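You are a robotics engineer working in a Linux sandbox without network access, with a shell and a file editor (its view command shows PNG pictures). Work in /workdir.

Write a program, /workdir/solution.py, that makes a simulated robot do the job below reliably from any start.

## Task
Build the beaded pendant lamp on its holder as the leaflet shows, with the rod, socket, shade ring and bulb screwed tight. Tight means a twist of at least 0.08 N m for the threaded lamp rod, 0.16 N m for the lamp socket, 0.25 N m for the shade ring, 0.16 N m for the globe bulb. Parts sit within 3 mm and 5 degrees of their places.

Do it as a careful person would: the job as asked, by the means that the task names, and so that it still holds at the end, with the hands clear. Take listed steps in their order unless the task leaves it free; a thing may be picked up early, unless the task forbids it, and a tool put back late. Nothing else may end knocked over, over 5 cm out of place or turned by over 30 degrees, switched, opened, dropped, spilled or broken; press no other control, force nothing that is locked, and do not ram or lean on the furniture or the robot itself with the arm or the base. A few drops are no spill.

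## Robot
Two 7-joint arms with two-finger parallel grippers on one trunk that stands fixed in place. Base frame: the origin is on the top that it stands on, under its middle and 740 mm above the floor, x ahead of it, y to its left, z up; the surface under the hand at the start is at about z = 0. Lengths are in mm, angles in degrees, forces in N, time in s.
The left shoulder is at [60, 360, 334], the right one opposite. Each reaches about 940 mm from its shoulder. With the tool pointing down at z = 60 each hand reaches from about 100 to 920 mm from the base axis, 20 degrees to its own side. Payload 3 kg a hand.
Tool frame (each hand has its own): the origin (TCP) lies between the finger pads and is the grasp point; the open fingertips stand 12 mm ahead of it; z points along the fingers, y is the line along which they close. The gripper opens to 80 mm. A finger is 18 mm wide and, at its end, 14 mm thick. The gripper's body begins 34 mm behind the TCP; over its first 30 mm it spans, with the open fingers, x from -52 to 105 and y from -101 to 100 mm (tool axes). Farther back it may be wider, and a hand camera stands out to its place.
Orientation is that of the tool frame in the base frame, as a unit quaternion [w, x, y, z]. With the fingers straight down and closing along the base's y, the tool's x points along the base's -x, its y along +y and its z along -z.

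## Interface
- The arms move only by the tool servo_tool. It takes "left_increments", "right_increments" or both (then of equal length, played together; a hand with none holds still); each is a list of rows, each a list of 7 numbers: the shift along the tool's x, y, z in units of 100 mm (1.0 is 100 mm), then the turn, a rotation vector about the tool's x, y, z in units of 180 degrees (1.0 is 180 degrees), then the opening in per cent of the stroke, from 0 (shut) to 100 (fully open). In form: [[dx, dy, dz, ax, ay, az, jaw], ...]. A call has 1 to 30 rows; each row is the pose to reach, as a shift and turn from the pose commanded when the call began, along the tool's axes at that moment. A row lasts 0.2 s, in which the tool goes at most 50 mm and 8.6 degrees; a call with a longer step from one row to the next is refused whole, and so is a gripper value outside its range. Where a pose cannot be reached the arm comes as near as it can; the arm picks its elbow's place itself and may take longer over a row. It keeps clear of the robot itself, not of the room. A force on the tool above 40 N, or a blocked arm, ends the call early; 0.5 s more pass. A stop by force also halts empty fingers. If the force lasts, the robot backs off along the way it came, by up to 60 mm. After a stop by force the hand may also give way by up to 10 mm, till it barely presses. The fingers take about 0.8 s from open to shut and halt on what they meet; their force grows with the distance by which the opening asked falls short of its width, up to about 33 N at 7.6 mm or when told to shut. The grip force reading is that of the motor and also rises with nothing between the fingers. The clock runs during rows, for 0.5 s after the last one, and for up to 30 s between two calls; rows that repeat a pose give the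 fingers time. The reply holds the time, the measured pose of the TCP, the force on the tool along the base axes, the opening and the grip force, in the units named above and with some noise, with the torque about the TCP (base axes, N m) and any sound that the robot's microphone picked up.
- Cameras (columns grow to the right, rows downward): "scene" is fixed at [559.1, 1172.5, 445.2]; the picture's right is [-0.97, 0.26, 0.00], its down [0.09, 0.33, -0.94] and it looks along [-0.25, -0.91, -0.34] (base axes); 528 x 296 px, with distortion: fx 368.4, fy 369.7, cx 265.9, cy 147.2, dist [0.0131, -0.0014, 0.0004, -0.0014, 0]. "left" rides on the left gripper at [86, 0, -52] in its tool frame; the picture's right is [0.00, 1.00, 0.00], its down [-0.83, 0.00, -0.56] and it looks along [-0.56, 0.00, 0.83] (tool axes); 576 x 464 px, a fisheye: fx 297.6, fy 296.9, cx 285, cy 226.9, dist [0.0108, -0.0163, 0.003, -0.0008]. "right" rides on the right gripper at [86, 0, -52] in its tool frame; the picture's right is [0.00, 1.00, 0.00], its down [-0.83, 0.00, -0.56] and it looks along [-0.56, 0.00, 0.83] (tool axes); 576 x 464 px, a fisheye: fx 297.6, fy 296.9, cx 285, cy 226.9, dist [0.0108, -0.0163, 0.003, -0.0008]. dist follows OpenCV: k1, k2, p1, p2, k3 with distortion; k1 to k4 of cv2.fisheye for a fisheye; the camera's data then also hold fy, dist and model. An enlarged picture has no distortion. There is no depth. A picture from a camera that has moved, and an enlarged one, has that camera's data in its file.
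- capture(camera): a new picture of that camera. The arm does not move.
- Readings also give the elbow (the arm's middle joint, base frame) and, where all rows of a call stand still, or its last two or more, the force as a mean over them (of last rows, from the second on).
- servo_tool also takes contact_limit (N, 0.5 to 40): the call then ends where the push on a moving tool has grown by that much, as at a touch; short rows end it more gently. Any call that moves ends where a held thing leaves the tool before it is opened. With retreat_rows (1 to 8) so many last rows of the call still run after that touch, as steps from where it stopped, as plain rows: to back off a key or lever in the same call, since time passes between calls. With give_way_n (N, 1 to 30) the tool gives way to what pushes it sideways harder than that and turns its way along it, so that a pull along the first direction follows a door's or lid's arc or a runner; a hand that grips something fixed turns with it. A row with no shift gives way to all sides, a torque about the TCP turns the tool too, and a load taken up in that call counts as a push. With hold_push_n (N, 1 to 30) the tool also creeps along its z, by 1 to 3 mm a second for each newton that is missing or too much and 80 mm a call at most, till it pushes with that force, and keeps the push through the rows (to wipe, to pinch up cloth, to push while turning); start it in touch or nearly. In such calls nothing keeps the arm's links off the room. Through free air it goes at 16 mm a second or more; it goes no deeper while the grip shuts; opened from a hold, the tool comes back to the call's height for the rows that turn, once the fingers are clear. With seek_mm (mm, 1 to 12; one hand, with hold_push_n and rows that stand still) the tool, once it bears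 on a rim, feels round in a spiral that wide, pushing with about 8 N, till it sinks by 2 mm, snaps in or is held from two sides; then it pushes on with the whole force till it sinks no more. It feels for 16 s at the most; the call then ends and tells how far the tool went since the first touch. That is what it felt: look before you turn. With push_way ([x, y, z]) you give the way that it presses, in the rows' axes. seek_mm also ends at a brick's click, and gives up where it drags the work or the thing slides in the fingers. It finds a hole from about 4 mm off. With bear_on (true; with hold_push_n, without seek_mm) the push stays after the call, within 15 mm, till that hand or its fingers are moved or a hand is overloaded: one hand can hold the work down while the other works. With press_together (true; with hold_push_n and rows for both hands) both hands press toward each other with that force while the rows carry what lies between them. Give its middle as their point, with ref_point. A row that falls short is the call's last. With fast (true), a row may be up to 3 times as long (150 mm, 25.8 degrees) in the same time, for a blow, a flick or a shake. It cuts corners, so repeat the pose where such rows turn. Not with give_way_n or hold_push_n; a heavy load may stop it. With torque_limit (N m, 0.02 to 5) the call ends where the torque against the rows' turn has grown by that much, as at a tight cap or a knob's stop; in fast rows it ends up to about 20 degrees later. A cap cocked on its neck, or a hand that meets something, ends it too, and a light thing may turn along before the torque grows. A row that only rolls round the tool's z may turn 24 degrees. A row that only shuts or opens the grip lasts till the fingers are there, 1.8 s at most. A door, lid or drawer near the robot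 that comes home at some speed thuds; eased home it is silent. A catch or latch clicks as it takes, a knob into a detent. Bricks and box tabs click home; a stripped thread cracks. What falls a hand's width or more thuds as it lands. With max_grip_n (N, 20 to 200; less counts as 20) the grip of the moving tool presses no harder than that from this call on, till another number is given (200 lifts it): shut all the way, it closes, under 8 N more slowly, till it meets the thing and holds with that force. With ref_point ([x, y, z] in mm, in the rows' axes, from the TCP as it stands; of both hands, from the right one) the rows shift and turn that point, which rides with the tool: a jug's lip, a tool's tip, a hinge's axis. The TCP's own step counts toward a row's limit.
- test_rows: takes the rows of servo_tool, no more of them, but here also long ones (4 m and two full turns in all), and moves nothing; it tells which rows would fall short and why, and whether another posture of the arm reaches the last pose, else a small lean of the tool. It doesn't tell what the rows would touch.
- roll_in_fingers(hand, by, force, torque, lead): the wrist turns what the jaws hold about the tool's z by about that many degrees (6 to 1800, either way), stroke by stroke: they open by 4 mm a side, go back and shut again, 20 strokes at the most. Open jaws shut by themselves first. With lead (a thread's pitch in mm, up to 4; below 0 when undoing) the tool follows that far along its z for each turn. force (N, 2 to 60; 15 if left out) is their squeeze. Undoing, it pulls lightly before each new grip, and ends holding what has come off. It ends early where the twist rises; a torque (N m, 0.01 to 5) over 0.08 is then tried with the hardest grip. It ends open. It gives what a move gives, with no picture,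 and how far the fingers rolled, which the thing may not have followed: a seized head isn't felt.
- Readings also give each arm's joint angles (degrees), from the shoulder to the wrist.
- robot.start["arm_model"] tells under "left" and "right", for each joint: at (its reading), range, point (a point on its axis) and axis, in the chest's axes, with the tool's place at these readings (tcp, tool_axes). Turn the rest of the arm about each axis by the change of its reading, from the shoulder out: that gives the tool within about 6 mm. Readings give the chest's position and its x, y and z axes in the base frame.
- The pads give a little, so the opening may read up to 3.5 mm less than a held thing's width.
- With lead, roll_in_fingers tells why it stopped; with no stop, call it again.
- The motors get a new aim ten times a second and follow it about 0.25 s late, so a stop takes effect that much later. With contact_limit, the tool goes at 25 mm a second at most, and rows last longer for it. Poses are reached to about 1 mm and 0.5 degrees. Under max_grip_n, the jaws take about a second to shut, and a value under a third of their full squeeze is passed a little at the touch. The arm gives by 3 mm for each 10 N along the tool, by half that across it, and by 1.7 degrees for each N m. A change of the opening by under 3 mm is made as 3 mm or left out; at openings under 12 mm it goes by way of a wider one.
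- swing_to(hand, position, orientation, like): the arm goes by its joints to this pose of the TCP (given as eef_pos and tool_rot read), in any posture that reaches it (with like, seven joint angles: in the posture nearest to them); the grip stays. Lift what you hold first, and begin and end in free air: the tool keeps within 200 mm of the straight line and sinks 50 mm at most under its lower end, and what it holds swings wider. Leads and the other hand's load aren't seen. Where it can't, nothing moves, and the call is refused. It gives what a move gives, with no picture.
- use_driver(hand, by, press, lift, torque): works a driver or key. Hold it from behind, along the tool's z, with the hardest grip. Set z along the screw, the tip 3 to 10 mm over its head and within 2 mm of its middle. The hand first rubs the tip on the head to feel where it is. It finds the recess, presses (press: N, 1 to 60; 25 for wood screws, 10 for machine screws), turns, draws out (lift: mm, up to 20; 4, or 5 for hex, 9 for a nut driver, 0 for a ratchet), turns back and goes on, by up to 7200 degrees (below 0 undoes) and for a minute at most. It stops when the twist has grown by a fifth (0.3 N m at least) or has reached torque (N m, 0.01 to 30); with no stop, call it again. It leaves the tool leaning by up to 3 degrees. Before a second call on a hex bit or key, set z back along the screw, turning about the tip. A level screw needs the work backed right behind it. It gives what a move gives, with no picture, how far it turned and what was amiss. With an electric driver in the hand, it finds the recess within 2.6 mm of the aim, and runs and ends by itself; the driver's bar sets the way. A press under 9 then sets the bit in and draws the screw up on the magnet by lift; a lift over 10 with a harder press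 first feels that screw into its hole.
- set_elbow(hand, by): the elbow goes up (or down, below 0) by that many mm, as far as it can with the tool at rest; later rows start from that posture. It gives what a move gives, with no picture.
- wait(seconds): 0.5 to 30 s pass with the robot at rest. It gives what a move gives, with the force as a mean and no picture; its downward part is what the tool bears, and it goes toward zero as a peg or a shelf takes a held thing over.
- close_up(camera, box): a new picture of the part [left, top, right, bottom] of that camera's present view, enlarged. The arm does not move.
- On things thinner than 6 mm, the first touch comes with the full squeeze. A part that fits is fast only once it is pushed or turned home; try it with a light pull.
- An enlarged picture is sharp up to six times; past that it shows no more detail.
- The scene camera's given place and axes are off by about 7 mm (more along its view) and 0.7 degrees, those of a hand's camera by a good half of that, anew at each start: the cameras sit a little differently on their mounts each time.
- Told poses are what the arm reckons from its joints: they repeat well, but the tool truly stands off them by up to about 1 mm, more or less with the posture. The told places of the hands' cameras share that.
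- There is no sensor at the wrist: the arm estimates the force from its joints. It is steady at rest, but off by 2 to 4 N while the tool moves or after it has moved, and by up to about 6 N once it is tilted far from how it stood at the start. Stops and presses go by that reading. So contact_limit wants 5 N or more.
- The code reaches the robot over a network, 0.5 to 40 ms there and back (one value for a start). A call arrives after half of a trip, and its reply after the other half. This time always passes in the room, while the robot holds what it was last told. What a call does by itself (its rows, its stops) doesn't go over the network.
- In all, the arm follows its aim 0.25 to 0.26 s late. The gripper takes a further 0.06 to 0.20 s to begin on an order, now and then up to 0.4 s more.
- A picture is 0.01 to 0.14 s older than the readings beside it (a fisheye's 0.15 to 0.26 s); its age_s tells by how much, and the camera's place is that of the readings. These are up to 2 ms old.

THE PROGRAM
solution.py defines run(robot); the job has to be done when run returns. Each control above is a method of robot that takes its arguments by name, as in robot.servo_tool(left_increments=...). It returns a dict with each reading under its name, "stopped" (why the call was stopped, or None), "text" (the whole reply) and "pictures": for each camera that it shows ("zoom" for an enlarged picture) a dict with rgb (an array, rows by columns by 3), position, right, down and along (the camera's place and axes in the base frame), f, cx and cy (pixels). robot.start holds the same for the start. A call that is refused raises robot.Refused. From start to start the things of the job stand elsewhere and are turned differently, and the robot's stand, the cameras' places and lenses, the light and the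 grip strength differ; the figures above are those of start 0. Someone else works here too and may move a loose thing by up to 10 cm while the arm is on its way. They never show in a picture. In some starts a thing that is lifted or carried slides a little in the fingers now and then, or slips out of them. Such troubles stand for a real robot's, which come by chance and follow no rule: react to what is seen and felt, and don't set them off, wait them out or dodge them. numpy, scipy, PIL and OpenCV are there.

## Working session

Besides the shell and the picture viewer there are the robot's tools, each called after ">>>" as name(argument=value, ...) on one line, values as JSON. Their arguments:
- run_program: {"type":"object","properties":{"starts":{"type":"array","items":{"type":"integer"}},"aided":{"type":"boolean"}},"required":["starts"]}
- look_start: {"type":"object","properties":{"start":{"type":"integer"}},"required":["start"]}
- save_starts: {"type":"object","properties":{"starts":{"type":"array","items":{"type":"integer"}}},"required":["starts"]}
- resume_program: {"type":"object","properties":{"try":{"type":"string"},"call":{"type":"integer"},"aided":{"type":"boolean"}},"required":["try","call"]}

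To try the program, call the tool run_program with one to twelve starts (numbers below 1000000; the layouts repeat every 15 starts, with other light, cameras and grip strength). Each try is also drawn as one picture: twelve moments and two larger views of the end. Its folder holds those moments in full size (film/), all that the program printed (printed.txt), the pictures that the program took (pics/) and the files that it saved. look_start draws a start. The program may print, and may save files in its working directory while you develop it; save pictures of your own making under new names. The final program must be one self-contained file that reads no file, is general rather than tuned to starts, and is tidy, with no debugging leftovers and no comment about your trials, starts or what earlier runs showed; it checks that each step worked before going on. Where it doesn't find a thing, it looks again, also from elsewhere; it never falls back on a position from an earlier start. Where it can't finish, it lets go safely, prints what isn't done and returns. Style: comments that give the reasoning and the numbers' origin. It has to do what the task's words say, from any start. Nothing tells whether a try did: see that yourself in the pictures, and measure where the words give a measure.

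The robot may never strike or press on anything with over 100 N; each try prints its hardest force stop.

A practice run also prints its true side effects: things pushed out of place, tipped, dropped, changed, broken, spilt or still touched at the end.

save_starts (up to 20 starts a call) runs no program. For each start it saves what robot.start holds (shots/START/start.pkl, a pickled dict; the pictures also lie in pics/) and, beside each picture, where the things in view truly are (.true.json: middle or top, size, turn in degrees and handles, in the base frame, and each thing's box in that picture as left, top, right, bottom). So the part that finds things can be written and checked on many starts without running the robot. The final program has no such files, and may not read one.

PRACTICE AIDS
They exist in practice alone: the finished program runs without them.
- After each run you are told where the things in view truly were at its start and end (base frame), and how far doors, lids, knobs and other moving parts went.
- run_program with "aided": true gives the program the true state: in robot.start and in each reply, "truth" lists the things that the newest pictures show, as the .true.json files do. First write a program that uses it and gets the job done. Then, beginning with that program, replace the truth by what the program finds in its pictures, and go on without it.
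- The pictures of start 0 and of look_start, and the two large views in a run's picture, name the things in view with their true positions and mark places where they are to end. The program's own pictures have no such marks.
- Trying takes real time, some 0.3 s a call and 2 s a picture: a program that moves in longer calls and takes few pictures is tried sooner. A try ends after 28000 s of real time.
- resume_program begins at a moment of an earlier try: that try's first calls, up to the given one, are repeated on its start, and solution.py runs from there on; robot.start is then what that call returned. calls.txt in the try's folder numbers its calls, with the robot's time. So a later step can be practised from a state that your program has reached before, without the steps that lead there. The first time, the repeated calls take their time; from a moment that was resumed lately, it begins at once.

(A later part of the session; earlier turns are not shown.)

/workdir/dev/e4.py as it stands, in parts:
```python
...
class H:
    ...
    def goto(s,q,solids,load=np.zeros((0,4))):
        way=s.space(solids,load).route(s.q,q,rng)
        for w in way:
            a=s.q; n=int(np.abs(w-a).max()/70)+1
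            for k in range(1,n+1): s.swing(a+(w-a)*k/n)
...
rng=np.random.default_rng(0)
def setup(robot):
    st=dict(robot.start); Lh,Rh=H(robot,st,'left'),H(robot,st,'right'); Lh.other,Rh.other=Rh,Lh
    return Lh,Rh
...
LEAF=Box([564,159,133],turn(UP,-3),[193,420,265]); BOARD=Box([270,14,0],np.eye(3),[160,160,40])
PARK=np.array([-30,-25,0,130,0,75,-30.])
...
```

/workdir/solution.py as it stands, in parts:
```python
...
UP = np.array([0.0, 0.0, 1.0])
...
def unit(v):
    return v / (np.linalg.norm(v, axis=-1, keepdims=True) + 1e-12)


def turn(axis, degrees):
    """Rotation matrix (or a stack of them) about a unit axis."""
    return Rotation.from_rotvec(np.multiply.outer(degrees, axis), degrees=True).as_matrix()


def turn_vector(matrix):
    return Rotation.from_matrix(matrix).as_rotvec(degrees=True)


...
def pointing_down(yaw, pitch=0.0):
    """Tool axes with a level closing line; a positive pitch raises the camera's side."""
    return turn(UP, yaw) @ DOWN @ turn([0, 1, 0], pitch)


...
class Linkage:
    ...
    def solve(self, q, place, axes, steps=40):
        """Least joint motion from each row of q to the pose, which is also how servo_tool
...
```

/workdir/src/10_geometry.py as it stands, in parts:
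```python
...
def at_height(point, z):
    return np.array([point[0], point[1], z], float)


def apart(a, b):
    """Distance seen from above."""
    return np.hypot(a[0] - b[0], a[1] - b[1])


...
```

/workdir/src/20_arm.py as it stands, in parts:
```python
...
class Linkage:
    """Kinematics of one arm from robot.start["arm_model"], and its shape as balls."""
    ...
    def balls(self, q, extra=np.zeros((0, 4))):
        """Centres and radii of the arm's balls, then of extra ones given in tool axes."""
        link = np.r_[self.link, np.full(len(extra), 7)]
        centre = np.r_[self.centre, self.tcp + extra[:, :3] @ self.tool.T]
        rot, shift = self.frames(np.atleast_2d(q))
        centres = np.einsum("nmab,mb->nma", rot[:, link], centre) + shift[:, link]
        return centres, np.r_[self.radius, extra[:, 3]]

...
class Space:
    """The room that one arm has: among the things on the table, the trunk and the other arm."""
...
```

>>> resume_program(try="runs/011_start13", call=122)

```text
start 13: the program ran to its end; ended at 282 s after 12 calls; force stops 0; side effects: none; picture: runs/012_start13/film.png
truly, at the start (base frame, mm): pendant canopy middle [461.0, 463.0, 20.0], turned -77.0 degrees; brass collar middle [369.0, 45.0, 6.0], turned -95.0 degrees; large ribbed bead middle [317.0, 320.0, 21.0], turned -80.0 degrees; brass collar middle [280.0, 111.0, 6.0], turned -58.0 degrees; medium ribbed bead middle [179.0, 451.0, 18.0], turned -86.0 degrees; brass collar middle [365.0, 99.0, 6.0], turned -90.0 degrees; small ribbed bead middle [400.0, 319.0, 14.0], turned -92.0 degrees; socket cup middle [168.0, -124.0, 7.0], turned -85.0 degrees; drum shade middle [485.0, -155.0, 20.0], turned -79.0 degrees; threaded lamp rod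 middle [400.0, -314.0, 111.0], turned -90.0 degrees; lamp socket middle [347.0, -213.0, 24.0], turned -62.0 degrees; shade ring middle [230.0, -287.0, 7.0], turned -78.0 degrees; globe bulb middle [400.0, -372.0, 44.0], turned -90.0 degrees; leaflet middle [564.0, 159.0, 133.0], turned -93.0 degrees
truly, at the end (base frame, mm): pendant canopy middle [461.0, 465.0, 20.0], turned -77.0 degrees; brass collar middle [369.0, 45.0, 6.0], turned -95.0 degrees; large ribbed bead middle [269.0, 15.0, 73.0], turned 99.0 degrees; brass collar middle [270.0, 15.0, 46.0], turned -68.0 degrees; medium ribbed bead middle [179.0, 451.0, 18.0], turned -86.0 degrees; brass collar middle [270.0, 14.0, 100.0], turned -60.0 degrees; small ribbed bead middle [400.0, 319.0, 14.0], turned -92.0 degrees; socket cup middle [168.0, -124.0, 7.0], turned -85.0 degrees; drum shade middle [485.0, -155.0, 20.0], turned -79.0 degrees; threaded lamp rod middle [270.0, 15.0, 119.0], turned -27.0 degrees; lamp socket middle [347.0, -213.0, 24.0], turned -62.0 degrees; shade ring middle [230.0, -287.0, 7.0], turned -78.0 degrees; globe bulb middle [400.0, -372.0, 44.0], turned -90.0 degrees
he last pose from here; it does with the tool turned by [-15.0, -4.0, -1.0] degrees about the base axes)
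[179, 451, 20] [-12.9  15.  -11.2 168.7 162.    6.6   8.5] [ True] [10.2] left hand would fall short: row 9, 10 (row 9: the arm would meet the robot's body; short by 7.0 mm and 0.0 degrees; no clear posture reaches the last pose from here; it does with the tool turned by [-15.0, -4.0, -1.0] degrees about the base axes)
[160, 440, 60] [ -7.8   1.2 -17.6 172.  162.   -1.4   5.9] [False] [15.5] left hand would fall short: row 5, 6, 7, 8, 9, 10 (row 5: the arm would meet the robot's body; short by 7.0 mm and 0.0 degrees; no clear posture reaches the last pose from here; it does with the tool turned by [-26.0, 15.0, -1.0] degrees about the base axes)
[144, 473, 60] [-57.    1.9  19.1 172.  154.7  -1.8   1.4] [False] [32.2] left hand would fall short: row 6, 7, 8, 9, 10 (row 6: the arm would meet the robot's body; short by 5.0 mm and 0.0 degrees; no clear posture reaches the last pose from here; it does with the tool turned by [-4.0, 15.0, 0.0] degrees about the base axes)
[140, 430, 60] [162.   97.  -96.1 172.   74.3  98.2 117. ] [False] [28.6] left hand would fall short: row 3, 4, 5, 6, 7, 8, 9, 10 (row 3: the arm would meet the robot's body; short by 5.0 mm and 0.0 degrees; no clear posture reaches the last pose from here)
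m 277.6 [181.7 454.4  60.4] F [0.3 1.4 0.9] Tz -0.01 w 57.6 0.0 q7 16.0  
[-31.7   3.1   8.8 171.4 154.9  -2.9  16. ]
m 279.7 [181.7 454.5  20.7] F [0.2 2.3 1. ] Tz -0.03 w 57.6 0.0 q7 11.8  
[-11.3  15.  -12.  168.5 159.4   6.4  11.8]
[179, 451, 59] [ 31.2  -3.7 -42.3 172.  121.9  -1.2   1.2] [False] [15.8] left hand would fall short: row 2, 3, 4, 5, 6, 7, 8, 9, 10 (row 2: the arm would meet the robot's body; short by 0.0 mm and 4.0 degrees; no clear posture reaches the last pose from here)
[179, 451, 59] [ -7.3   5.6 -15.1 169.8 162.   -4.5  69.8] [ True] [29.2] left hand would fall short: row 1, 2, 3, 4, 5, 6, 7, 8, 9, 10 (row 1: the arm would meet the robot's body; short by 0.0 mm and 6.0 degrees; another posture of the arm reaches the last pose)
[179, 451, 59] [-23.9   7.4  -2.8 167.2 162.   -7.6 117. ] [False] [-10.8] left hand would fall short: row 1, 2, 3, 4, 5, 6, 7, 8, 9, 10 (row 1: the arm would meet the robot's body; short by 0.0 mm and 12.0 degrees; no clear posture reaches the last pose from here)
m 282.0 [181.6 454.4  59.9] F [ 0.1  0.8 -2.3] Tz -0.05 w 57.6 0.0 q7 39.2  
[ -5.9   2.1  -8.8 174.4 140.3  -1.2  39.2] [20.5]
```

```bash
cd /workdir
cat > dev/e9.py <<'EOF'
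import re,pickle
def run(robot):
    L,R=setup(robot); out=[]
    def probe(h,tag,p0,p1,Rt):
        rv=turn_vector(h.aR.T@Rt); P=[h.ap+(p0-h.ap)*f for f in np.linspace(.2,1,5)]+[p0+(p1-p0)*f for f in np.linspace(0,1,26)[1:]]
        F=list(np.linspace(.2,1,5))+[1]*25
        r=robot.test_rows(**{h.side+'_increments':[[*map(float,h.aR.T@(p-h.ap)/100),*map(float,rv*f/180),100] for p,f in zip(P,F)]})
        m=re.search(r'\(row (\d+): ([^;]*); short by ([\d.]+) mm and ([\d.]+)',r['text'])
        if not m: out.append(dict(tag=tag,side=h.side,why='ok',text=r['text'])); return
        k=int(m[1])-1; q=h.q; pp,ff=h.ap,0
        for i in range(k+1):
            tgt=P[i] if i<k else P[i]-unit(P[i]-pp)*min(float(m[3]),np.linalg.norm(P[i]-pp))
            for s in (.25,.5,.75,1): q,ok=h.arm.solve(q,pp+(tgt-pp)*s,h.aR@turn(unit(rv),np.linalg.norm(rv)*(ff+(F[i]-ff)*s)))
            pp,ff=P[i],F[i]
        out.append(dict(tag=tag,side=h.side,why=m[2],row=k,short=float(m[3]),deg=float(m[4]),q=q[0],ok=ok[0],oq=h.other.q,p=tgt,R=Rt))
    L.goto(np.array([-100,10,0,120,0,50,-60.]),[LEAF]); R.goto(np.array([45,0,0,130,0,50,0.]),[LEAF])
    base=np.array([60,360,0.])
    for i in range(70):
        az=rng.uniform(-85,-35); u=np.array([np.cos(np.radians(az)),np.sin(np.radians(az)),0]); z=rng.choice([15,15,100,220,300])
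        probe(R,'other',base+320*u+z*UP,base+70*u+z*UP,pointing_down(rng.uniform(-40,190),rng.choice([0,0,-20,20,-35])))
    for i in range(40):
        az=rng.uniform(-90,50); u=np.array([np.cos(np.radians(az)),np.sin(np.radians(az)),0]); z=rng.choice([15,60,200,300])
        probe(R,'trunk',250*u+z*UP,0*u+z*UP,pointing_down(rng.uniform(-40,190),rng.choice([0,0,-20,20])))
    R.goto(PARK,[LEAF])
    L.goto(np.array([-30,10,5,155,150,-15,-40.]),[LEAF]); print(L.q,L.p)
    for i in range(70):
        az=rng.uniform(10,70); u=np.array([np.cos(np.radians(az)),np.sin(np.radians(az)),0]); z=rng.choice([15,15,40])
        d=rng.uniform(-180,180)
        probe(L,'own',base+215*u+z*UP,base+90*u+z*UP,turn([np.cos(d),np.sin(d),0],rng.choice([0,0,10,20]))@pointing_down(np.degrees(np.arctan2(-L.R[0,1],L.R[1,1]))+rng.uniform(-130,130)))
    pickle.dump(out,open('probe.pkl','wb'))
EOF
cat src/10* src/20* dev/e4.py dev/e9.py > solution.py
```

```text
(no output)
```

>>> run_program(starts=[13])

```text
start 13: the program ran to its end; ended at 29 s after 187 calls; force stops 0; side effects: none; picture: runs/013_start13/film.png
truly, at the start (base frame, mm): pendant canopy middle [461.0, 463.0, 20.0], turned -77.0 degrees; brass collar middle [369.0, 45.0, 6.0], turned -95.0 degrees; large ribbed bead middle [317.0, 320.0, 21.0], turned -80.0 degrees; brass collar middle [280.0, 111.0, 6.0], turned -58.0 degrees; medium ribbed bead middle [179.0, 451.0, 18.0], turned -86.0 degrees; brass collar middle [365.0, 99.0, 6.0], turned -90.0 degrees; small ribbed bead middle [400.0, 319.0, 14.0], turned -92.0 degrees; socket cup middle [168.0, -124.0, 7.0], turned -85.0 degrees; drum shade middle [485.0, -155.0, 20.0], turned -79.0 degrees; threaded lamp rod middle [400.0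, -314.0, 111.0], turned -90.0 degrees; lamp socket middle [347.0, -213.0, 24.0], turned -62.0 degrees; shade ring middle [230.0, -287.0, 7.0], turned -78.0 degrees; globe bulb middle [400.0, -372.0, 44.0], turned -90.0 degrees; leaflet middle [564.0, 159.0, 133.0], turned -93.0 degrees
truly, at the end (base frame, mm): pendant canopy middle [461.0, 463.0, 20.0], turned -77.0 degrees; brass collar middle [369.0, 45.0, 6.0], turned -95.0 degrees; large ribbed bead middle [317.0, 320.0, 21.0], turned -80.0 degrees; brass collar middle [280.0, 111.0, 6.0], turned -58.0 degrees; brass collar middle [365.0, 99.0, 6.0], turned -90.0 degrees; small ribbed bead middle [400.0, 319.0, 14.0], turned -92.0 degrees; socket cup middle [168.0, -124.0, 7.0], turned -85.0 degrees; drum shade middle [485.0, -155.0, 20.0], turned -79.0 degrees; threaded lamp rod middle [400.0, -314.0, 111.0], turned -90.0 degrees; lamp socket middle [347.0, -213.0, 24.0], turned -62.0 degrees; shade ring middle [230.0, -287.0, 7.0], turned -78.0 degrees; globe bulb middle [400.0, -372.0, 44.0], turned -90.0 degrees
SWING OFF [ 45.   0.   0. 130.   0.  50.   0.] [ 26.1  -0.1  19.  130.3  -0.1  49.6   0. ] None
[-36.6   9.9  13.6 156.2 143.  -15.4 -31.2] [254.4 523.5  78.4]
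```

```bash
cd /workdir; cat > dev/m7.py <<'EOF'
import pickle,glob,collections
exec(''.join(open(f).read() for f in sorted(glob.glob('src/[12]*.py'))))
np.set_printoptions(precision=0,suppress=True,linewidth=200)
S=pickle.load(open('shots/13/start.pkl','rb'))
L={h:Linkage(S,h) for h in('left','right')}
O=pickle.load(open(sorted(glob.glob('runs/*/probe.pkl'))[-1],'rb'))
print(collections.Counter((o['tag'],o['why']) for o in O))
for tag in ('other','trunk','own'):
  oo=[o for o in O if o['tag']==tag and 'body' in o['why'] and o['row']>5 and o['ok']]
  oo.sort(key=lambda o:(round(o['p'][2]),round(o['R'][2,2],2)))
  for o in oo[::max(1,len(oo)//16)]:
    a=L[o['side']]; c,r=L['left' if o['side']=='right' else 'right'].balls(o['oq']); sp=Space(a,[],np.c_[c[0],r],80)
    sp.other=sp.other; b=np.array([60,360,0.]) if tag!='trunk' else np.zeros(3)
    u=unit(at_height(b-o['p'],0))
    cc,rr=a.balls(o['q']); oth=sp.other if tag!='own' else np.c_[cc[0],rr][a.link<=2]
    m=a.link>=5; D=np.linalg.norm(cc[0,m,None]-oth[:,:3],axis=2)-rr[m,None]-oth[:,3]; i,j=np.unravel_index(D.argmin(),D.shape)
    print(tag,'z',round(o['p'][2]),'r',round(apart(o['p'],b)),'u_tool',(o['R'].T@u*10),'gap',round(D.min()),'ball',np.nonzero(m)[0][i],'vs',j,'wrist r',round(apart(cc[0,30],b)))
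EOF
python3 dev/m7.py
```

```text
Counter({('own', "the arm would meet the robot's body"): 70, ('other', "the arm would meet the robot's body"): 44, ('trunk', "the arm would meet the robot's body"): 32, ('other', 'the arm would meet the other arm'): 26, ('trunk', 'joint 4 at its end (1 is at the shoulder)'): 5, ('trunk', 'joint 2, 4 at its end (1 is at the shoulder)'): 1, ('trunk', 'ok'): 1, ('trunk', 'joint 1, 7 at its end (1 is at the shoulder)'): 1})
other z 15 r 155 u_tool [-8.  6.  0.] gap 20 ball 32 vs 8 wrist r 227
other z 15 r 196 u_tool [9. 5. 0.] gap 40 ball 38 vs 2 wrist r 257
other z 15 r 188 u_tool [-8.  6. -3.] gap -22 ball 32 vs 8 wrist r 187
other z 15 r 199 u_tool [-9. -1. -3.] gap 10 ball 32 vs 9 wrist r 212
other z 15 r 140 u_tool [-7. -7.  3.] gap 32 ball 45 vs 2 wrist r 244
other z 15 r 215 u_tool [ 3.  9. -1.] gap 40 ball 44 vs 0 wrist r 291
other z 15 r 159 u_tool [6. 8. 2.] gap 35 ball 50 vs 2 wrist r 247
other z 15 r 189 u_tool [ -2. -10.   2.] gap 40 ball 45 vs 2 wrist r 278
other z 15 r 134 u_tool [-6. -7.  4.] gap 36 ball 45 vs 2 wrist r 253
other z 15 r 289 u_tool [ 5.  8. -4.] gap -11 ball 25 vs 59 wrist r 314
other z 100 r 194 u_tool [9. 4. 0.] gap 39 ball 38 vs 7 wrist r 267
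other z 100 r 204 u_tool [-3. 10.  0.] gap 43 ball 44 vs 9 wrist r 282
other z 100 r 157 u_tool [-10.   1.   0.] gap 31 ball 32 vs 5 wrist r 236
other z 100 r 159 u_tool [-10.  -2.   0.] gap 38 ball 32 vs 5 wrist r 241
other z 100 r 126 u_tool [-9. -4.  3.] gap 47 ball 36 vs 8 wrist r 246
other z 100 r 138 u_tool [-8. -5.  3.] gap 50 ball 40 vs 9 wrist r 264
other z 100 r 170 u_tool [-4. -9.  3.] gap 51 ball 45 vs 7 wrist r 275
other z 100 r 126 u_tool [-8. -3.  5.] gap 71 ball 46 vs 0 wrist r 249
trunk z 15 r 89 u_tool [-7.  7.  0.] gap -19 ball 44 vs 52 wrist r 126
trunk z 15 r 144 u_tool [10.  1.  0.] gap -17 ball 38 vs 52 wrist r 146
trunk z 15 r 89 u_tool [-9.  4.  0.] gap -4 ball 43 vs 52 wrist r 131
trunk z 15 r 110 u_tool [-5.  9.  0.] gap -25 ball 44 vs 52 wrist r 130
trunk z 15 r 144 u_tool [10. -1.  0.] gap -18 ball 38 vs 52 wrist r 163
trunk z 15 r 88 u_tool [9. 5. 0.] gap -30 ball 38 vs 52 wrist r 135
trunk z 15 r 105 u_tool [9. 2. 3.] gap -32 ball 38 vs 52 wrist r 107
trunk z 60 r 79 u_tool [8. 6. 0.] gap -16 ball 38 vs 52 wrist r 120
trunk z 60 r 100 u_tool [-5.  9.  0.] gap -22 ball 50 vs 52 wrist r 142
trunk z 60 r 75 u_tool [ 8. -4.  3.] gap -13 ball 38 vs 52 wrist r 92
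trunk z 60 r 90 u_tool [-7.  7. -2.] gap -26 ball 50 vs 52 wrist r 81
trunk z 60 r 78 u_tool [ 9. -4.  3.] gap -15 ball 38 vs 52 wrist r 102
trunk z 60 r 100 u_tool [-9.  0. -3.] gap -15 ball 32 vs 59 wrist r 107
trunk z 60 r 130 u_tool [ 1. 10. -0.] gap -22 ball 50 vs 52 wrist r 117
trunk z 60 r 139 u_tool [ 9.  3. -3.] gap -24 ball 38 vs 52 wrist r 158
trunk z 60 r 100 u_tool [-3.  9.  1.] gap -19 ball 50 vs 52 wrist r 114
trunk z 60 r 97 u_tool [-9. -4. -3.] gap -8 ball 32 vs 59 wrist r 124
trunk z 200 r 115 u_tool [-6.  8.  0.] gap -16 ball 28 vs 62 wrist r 119
trunk z 200 r 20 u_tool [-9.  2.  3.] gap -3 ball 28 vs 62 wrist r 119
trunk z 200 r 37 u_tool [5. 8. 2.] gap -16 ball 28 vs 63 wrist r 85
trunk z 200 r 20 u_tool [-7.  6.  3.] gap -11 ball 28 vs 62 wrist r 103
trunk z 200 r 56 u_tool [9. 0. 3.] gap -14 ball 38 vs 59 wrist r 123
trunk z 300 r 69 u_tool [10. -0.  0.] gap -9 ball 38 vs 61 wrist r 88
trunk z 300 r 17 u_tool [-10.   3.   0.] gap -12 ball 28 vs 65 wrist r 80
trunk z 300 r 5 u_tool [5. 9. 0.] gap -13 ball 49 vs 61 wrist r 88
trunk z 300 r 60 u_tool [-0. 10.  0.] gap -9 ball 50 vs 61 wrist r 120
trunk z 300 r 76 u_tool [ 2. 10.  0.] gap -9 ball 28 vs 64 wrist r 78
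trunk z 300 r 29 u_tool [ 8. -5.  3.] gap -13 ball 38 vs 61 wrist r 95
trunk z 300 r 90 u_tool [-5.  9. -2.] gap -11 ball 28 vs 64 wrist r 66
trunk z 300 r 90 u_tool [-8.  5. -3.] gap -7 ball 28 vs 65 wrist r 90
own z 15 r 175 u_tool [ 6. -8.  0.] gap 26 ball 40 vs 0 wrist r 204
own z 15 r 180 u_tool [-6.  8.  0.] gap 33 ball 44 vs 0 wrist r 256
own z 15 r 145 u_tool [-9.  5.  0.] gap 32 ball 44 vs 0 wrist r 226
own z 15 r 193 u_tool [-4. -9.  0.] gap 31 ball 45 vs 2 wrist r 275
own z 15 r 154 u_tool [-10.  -3.   0.] gap 48 ball 35 vs 0 wrist r 235
own z 15 r 190 u_tool [-4.  9.  0.] gap 32 ball 50 vs 2 wrist r 262
own z 15 r 190 u_tool [-4.  9.  0.] gap 30 ball 50 vs 2 wrist r 262
own z 15 r 190 u_tool [-5.  9.  0.] gap 34 ball 50 vs 2 wrist r 262
own z 15 r 180 u_tool [ 9. -5.  0.] gap 28 ball 38 vs 0 wrist r 216
own z 15 r 193 u_tool [-5. -9. -1.] gap 26 ball 40 vs 0 wrist r 245
own z 15 r 180 u_tool [-5.  8.  0.] gap 30 ball 50 vs 2 wrist r 253
own z 15 r 198 u_tool [ 5.  9. -1.] gap 29 ball 44 vs 0 wrist r 226
own z 15 r 180 u_tool [-8. -5. -2.] gap 23 ball 32 vs 11 wrist r 225
own z 15 r 150 u_tool [-10.  -3.   0.] gap 45 ball 33 vs 9 wrist r 243
own z 15 r 150 u_tool [-6.  7.  3.] gap 38 ball 50 vs 0 wrist r 292
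own z 15 r 145 u_tool [-10.  -0.   1.] gap 50 ball 35 vs 0 wrist r 255
own z 40 r 204 u_tool [10.  3.  0.] gap 34 ball 38 vs 0 wrist r 234
own z 40 r 165 u_tool [-8.  6.  0.] gap 37 ball 44 vs 0 wrist r 247
own z 40 r 199 u_tool [-0. 10.  0.] gap 28 ball 50 vs 0 wrist r 261
own z 40 r 183 u_tool [8. 5. 0.] gap 32 ball 38 vs 0 wrist r 230
own z 40 r 200 u_tool [ 8.  6. -2.] gap 22 ball 32 vs 11 wrist r 224
```

```bash
cd /workdir && ls -la . src dev runs | head -120
```

```text
.:
total 64
drwxr-xr-x  9 agent agent  4096 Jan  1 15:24 .
drwxr-xr-x 22 root  root   4096 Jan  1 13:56 ..
drwxr-xr-x  2 agent agent  4096 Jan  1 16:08 dev
drwxr-xr-x  2 agent agent  4096 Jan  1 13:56 pics
drwxr-xr-x 16 agent agent  4096 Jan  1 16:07 runs
drwxr-xr-x 17 agent agent  4096 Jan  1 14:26 shots
-rw-r--r--  1 agent agent 21125 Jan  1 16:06 solution.py
drwxr-xr-x  2 agent agent  4096 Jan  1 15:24 src
drwxr-xr-x  3 agent agent  4096 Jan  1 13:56 start0
drwxr-xr-x  2 agent agent  4096 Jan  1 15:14 tmp

dev:
total 84
drwxr-xr-x 2 agent agent 4096 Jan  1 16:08 .
drwxr-xr-x 9 agent agent 4096 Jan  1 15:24 ..
-rw-r--r-- 1 agent agent 2865 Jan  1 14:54 base.py
-rw-r--r-- 1 agent agent 1051 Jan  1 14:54 e1.py
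-rw-r--r-- 1 agent agent 2338 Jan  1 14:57 e2.py
-rw-r--r-- 1 agent agent 1430 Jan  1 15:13 e3.py
-rw-r--r-- 1 agent agent 3445 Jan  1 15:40 e4.py
-rw-r--r-- 1 agent agent 1212 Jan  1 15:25 e5.py
-rw-r--r-- 1 agent agent 2795 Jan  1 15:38 e6.py
-rw-r--r-- 1 agent agent 1548 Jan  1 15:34 e7.py
-rw-r--r-- 1 agent agent  946 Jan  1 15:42 e8.py
-rw-r--r-- 1 agent agent 2202 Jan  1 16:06 e9.py
-rw-r--r-- 1 agent agent 3181 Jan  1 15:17 kin.py
-rw-r--r-- 1 agent agent  794 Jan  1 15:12 m1.py
-rw-r--r-- 1 agent agent 2403 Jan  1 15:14 m2.py
-rw-r--r-- 1 agent agent 1779 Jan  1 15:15 m3.py
-rw-r--r-- 1 agent agent 1209 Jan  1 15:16 m4.py
-rw-r--r-- 1 agent agent 1391 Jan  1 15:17 m5.py
-rw-r--r-- 1 agent agent 1252 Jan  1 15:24 m6.py
-rw-r--r-- 1 agent agent 1229 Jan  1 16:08 m7.py
-rw-r--r-- 1 agent agent  645 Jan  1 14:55 mos.py

runs:
total 64
drwxr-xr-x 16 agent agent 4096 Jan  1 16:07 .
drwxr-xr-x  9 agent agent 4096 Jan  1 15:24 ..
drwxr-xr-x  3 agent agent 4096 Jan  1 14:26 002_start1
drwxr-xr-x  4 agent agent 4096 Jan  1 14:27 003_start13
drwxr-xr-x  4 agent agent 4096 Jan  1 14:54 004_start13
drwxr-xr-x  4 agent agent 4096 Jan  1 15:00 005_start13
drwxr-xr-x  4 agent agent 4096 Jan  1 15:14 006_start13
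drwxr-xr-x  4 agent agent 4096 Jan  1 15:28 007_start13
drwxr-xr-x  4 agent agent 4096 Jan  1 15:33 008_start13
drwxr-xr-x  4 agent agent 4096 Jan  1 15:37 009_start1
drwxr-xr-x  4 agent agent 4096 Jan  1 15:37 009_start13
drwxr-xr-x  4 agent agent 4096 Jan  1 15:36 009_start2
drwxr-xr-x  4 agent agent 4096 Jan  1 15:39 010_start13
drwxr-xr-x  4 agent agent 4096 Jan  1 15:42 011_start13
drwxr-xr-x  3 agent agent 4096 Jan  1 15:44 012_start13
drwxr-xr-x  4 agent agent 4096 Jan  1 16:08 013_start13

src:
total 28
drwxr-xr-x 2 agent agent  4096 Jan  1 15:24 .
drwxr-xr-x 9 agent agent  4096 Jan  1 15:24 ..
-rw-r--r-- 1 agent agent  2374 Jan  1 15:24 10_geometry.py
-rw-r--r-- 1 agent agent 13104 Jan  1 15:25 20_arm.py
```

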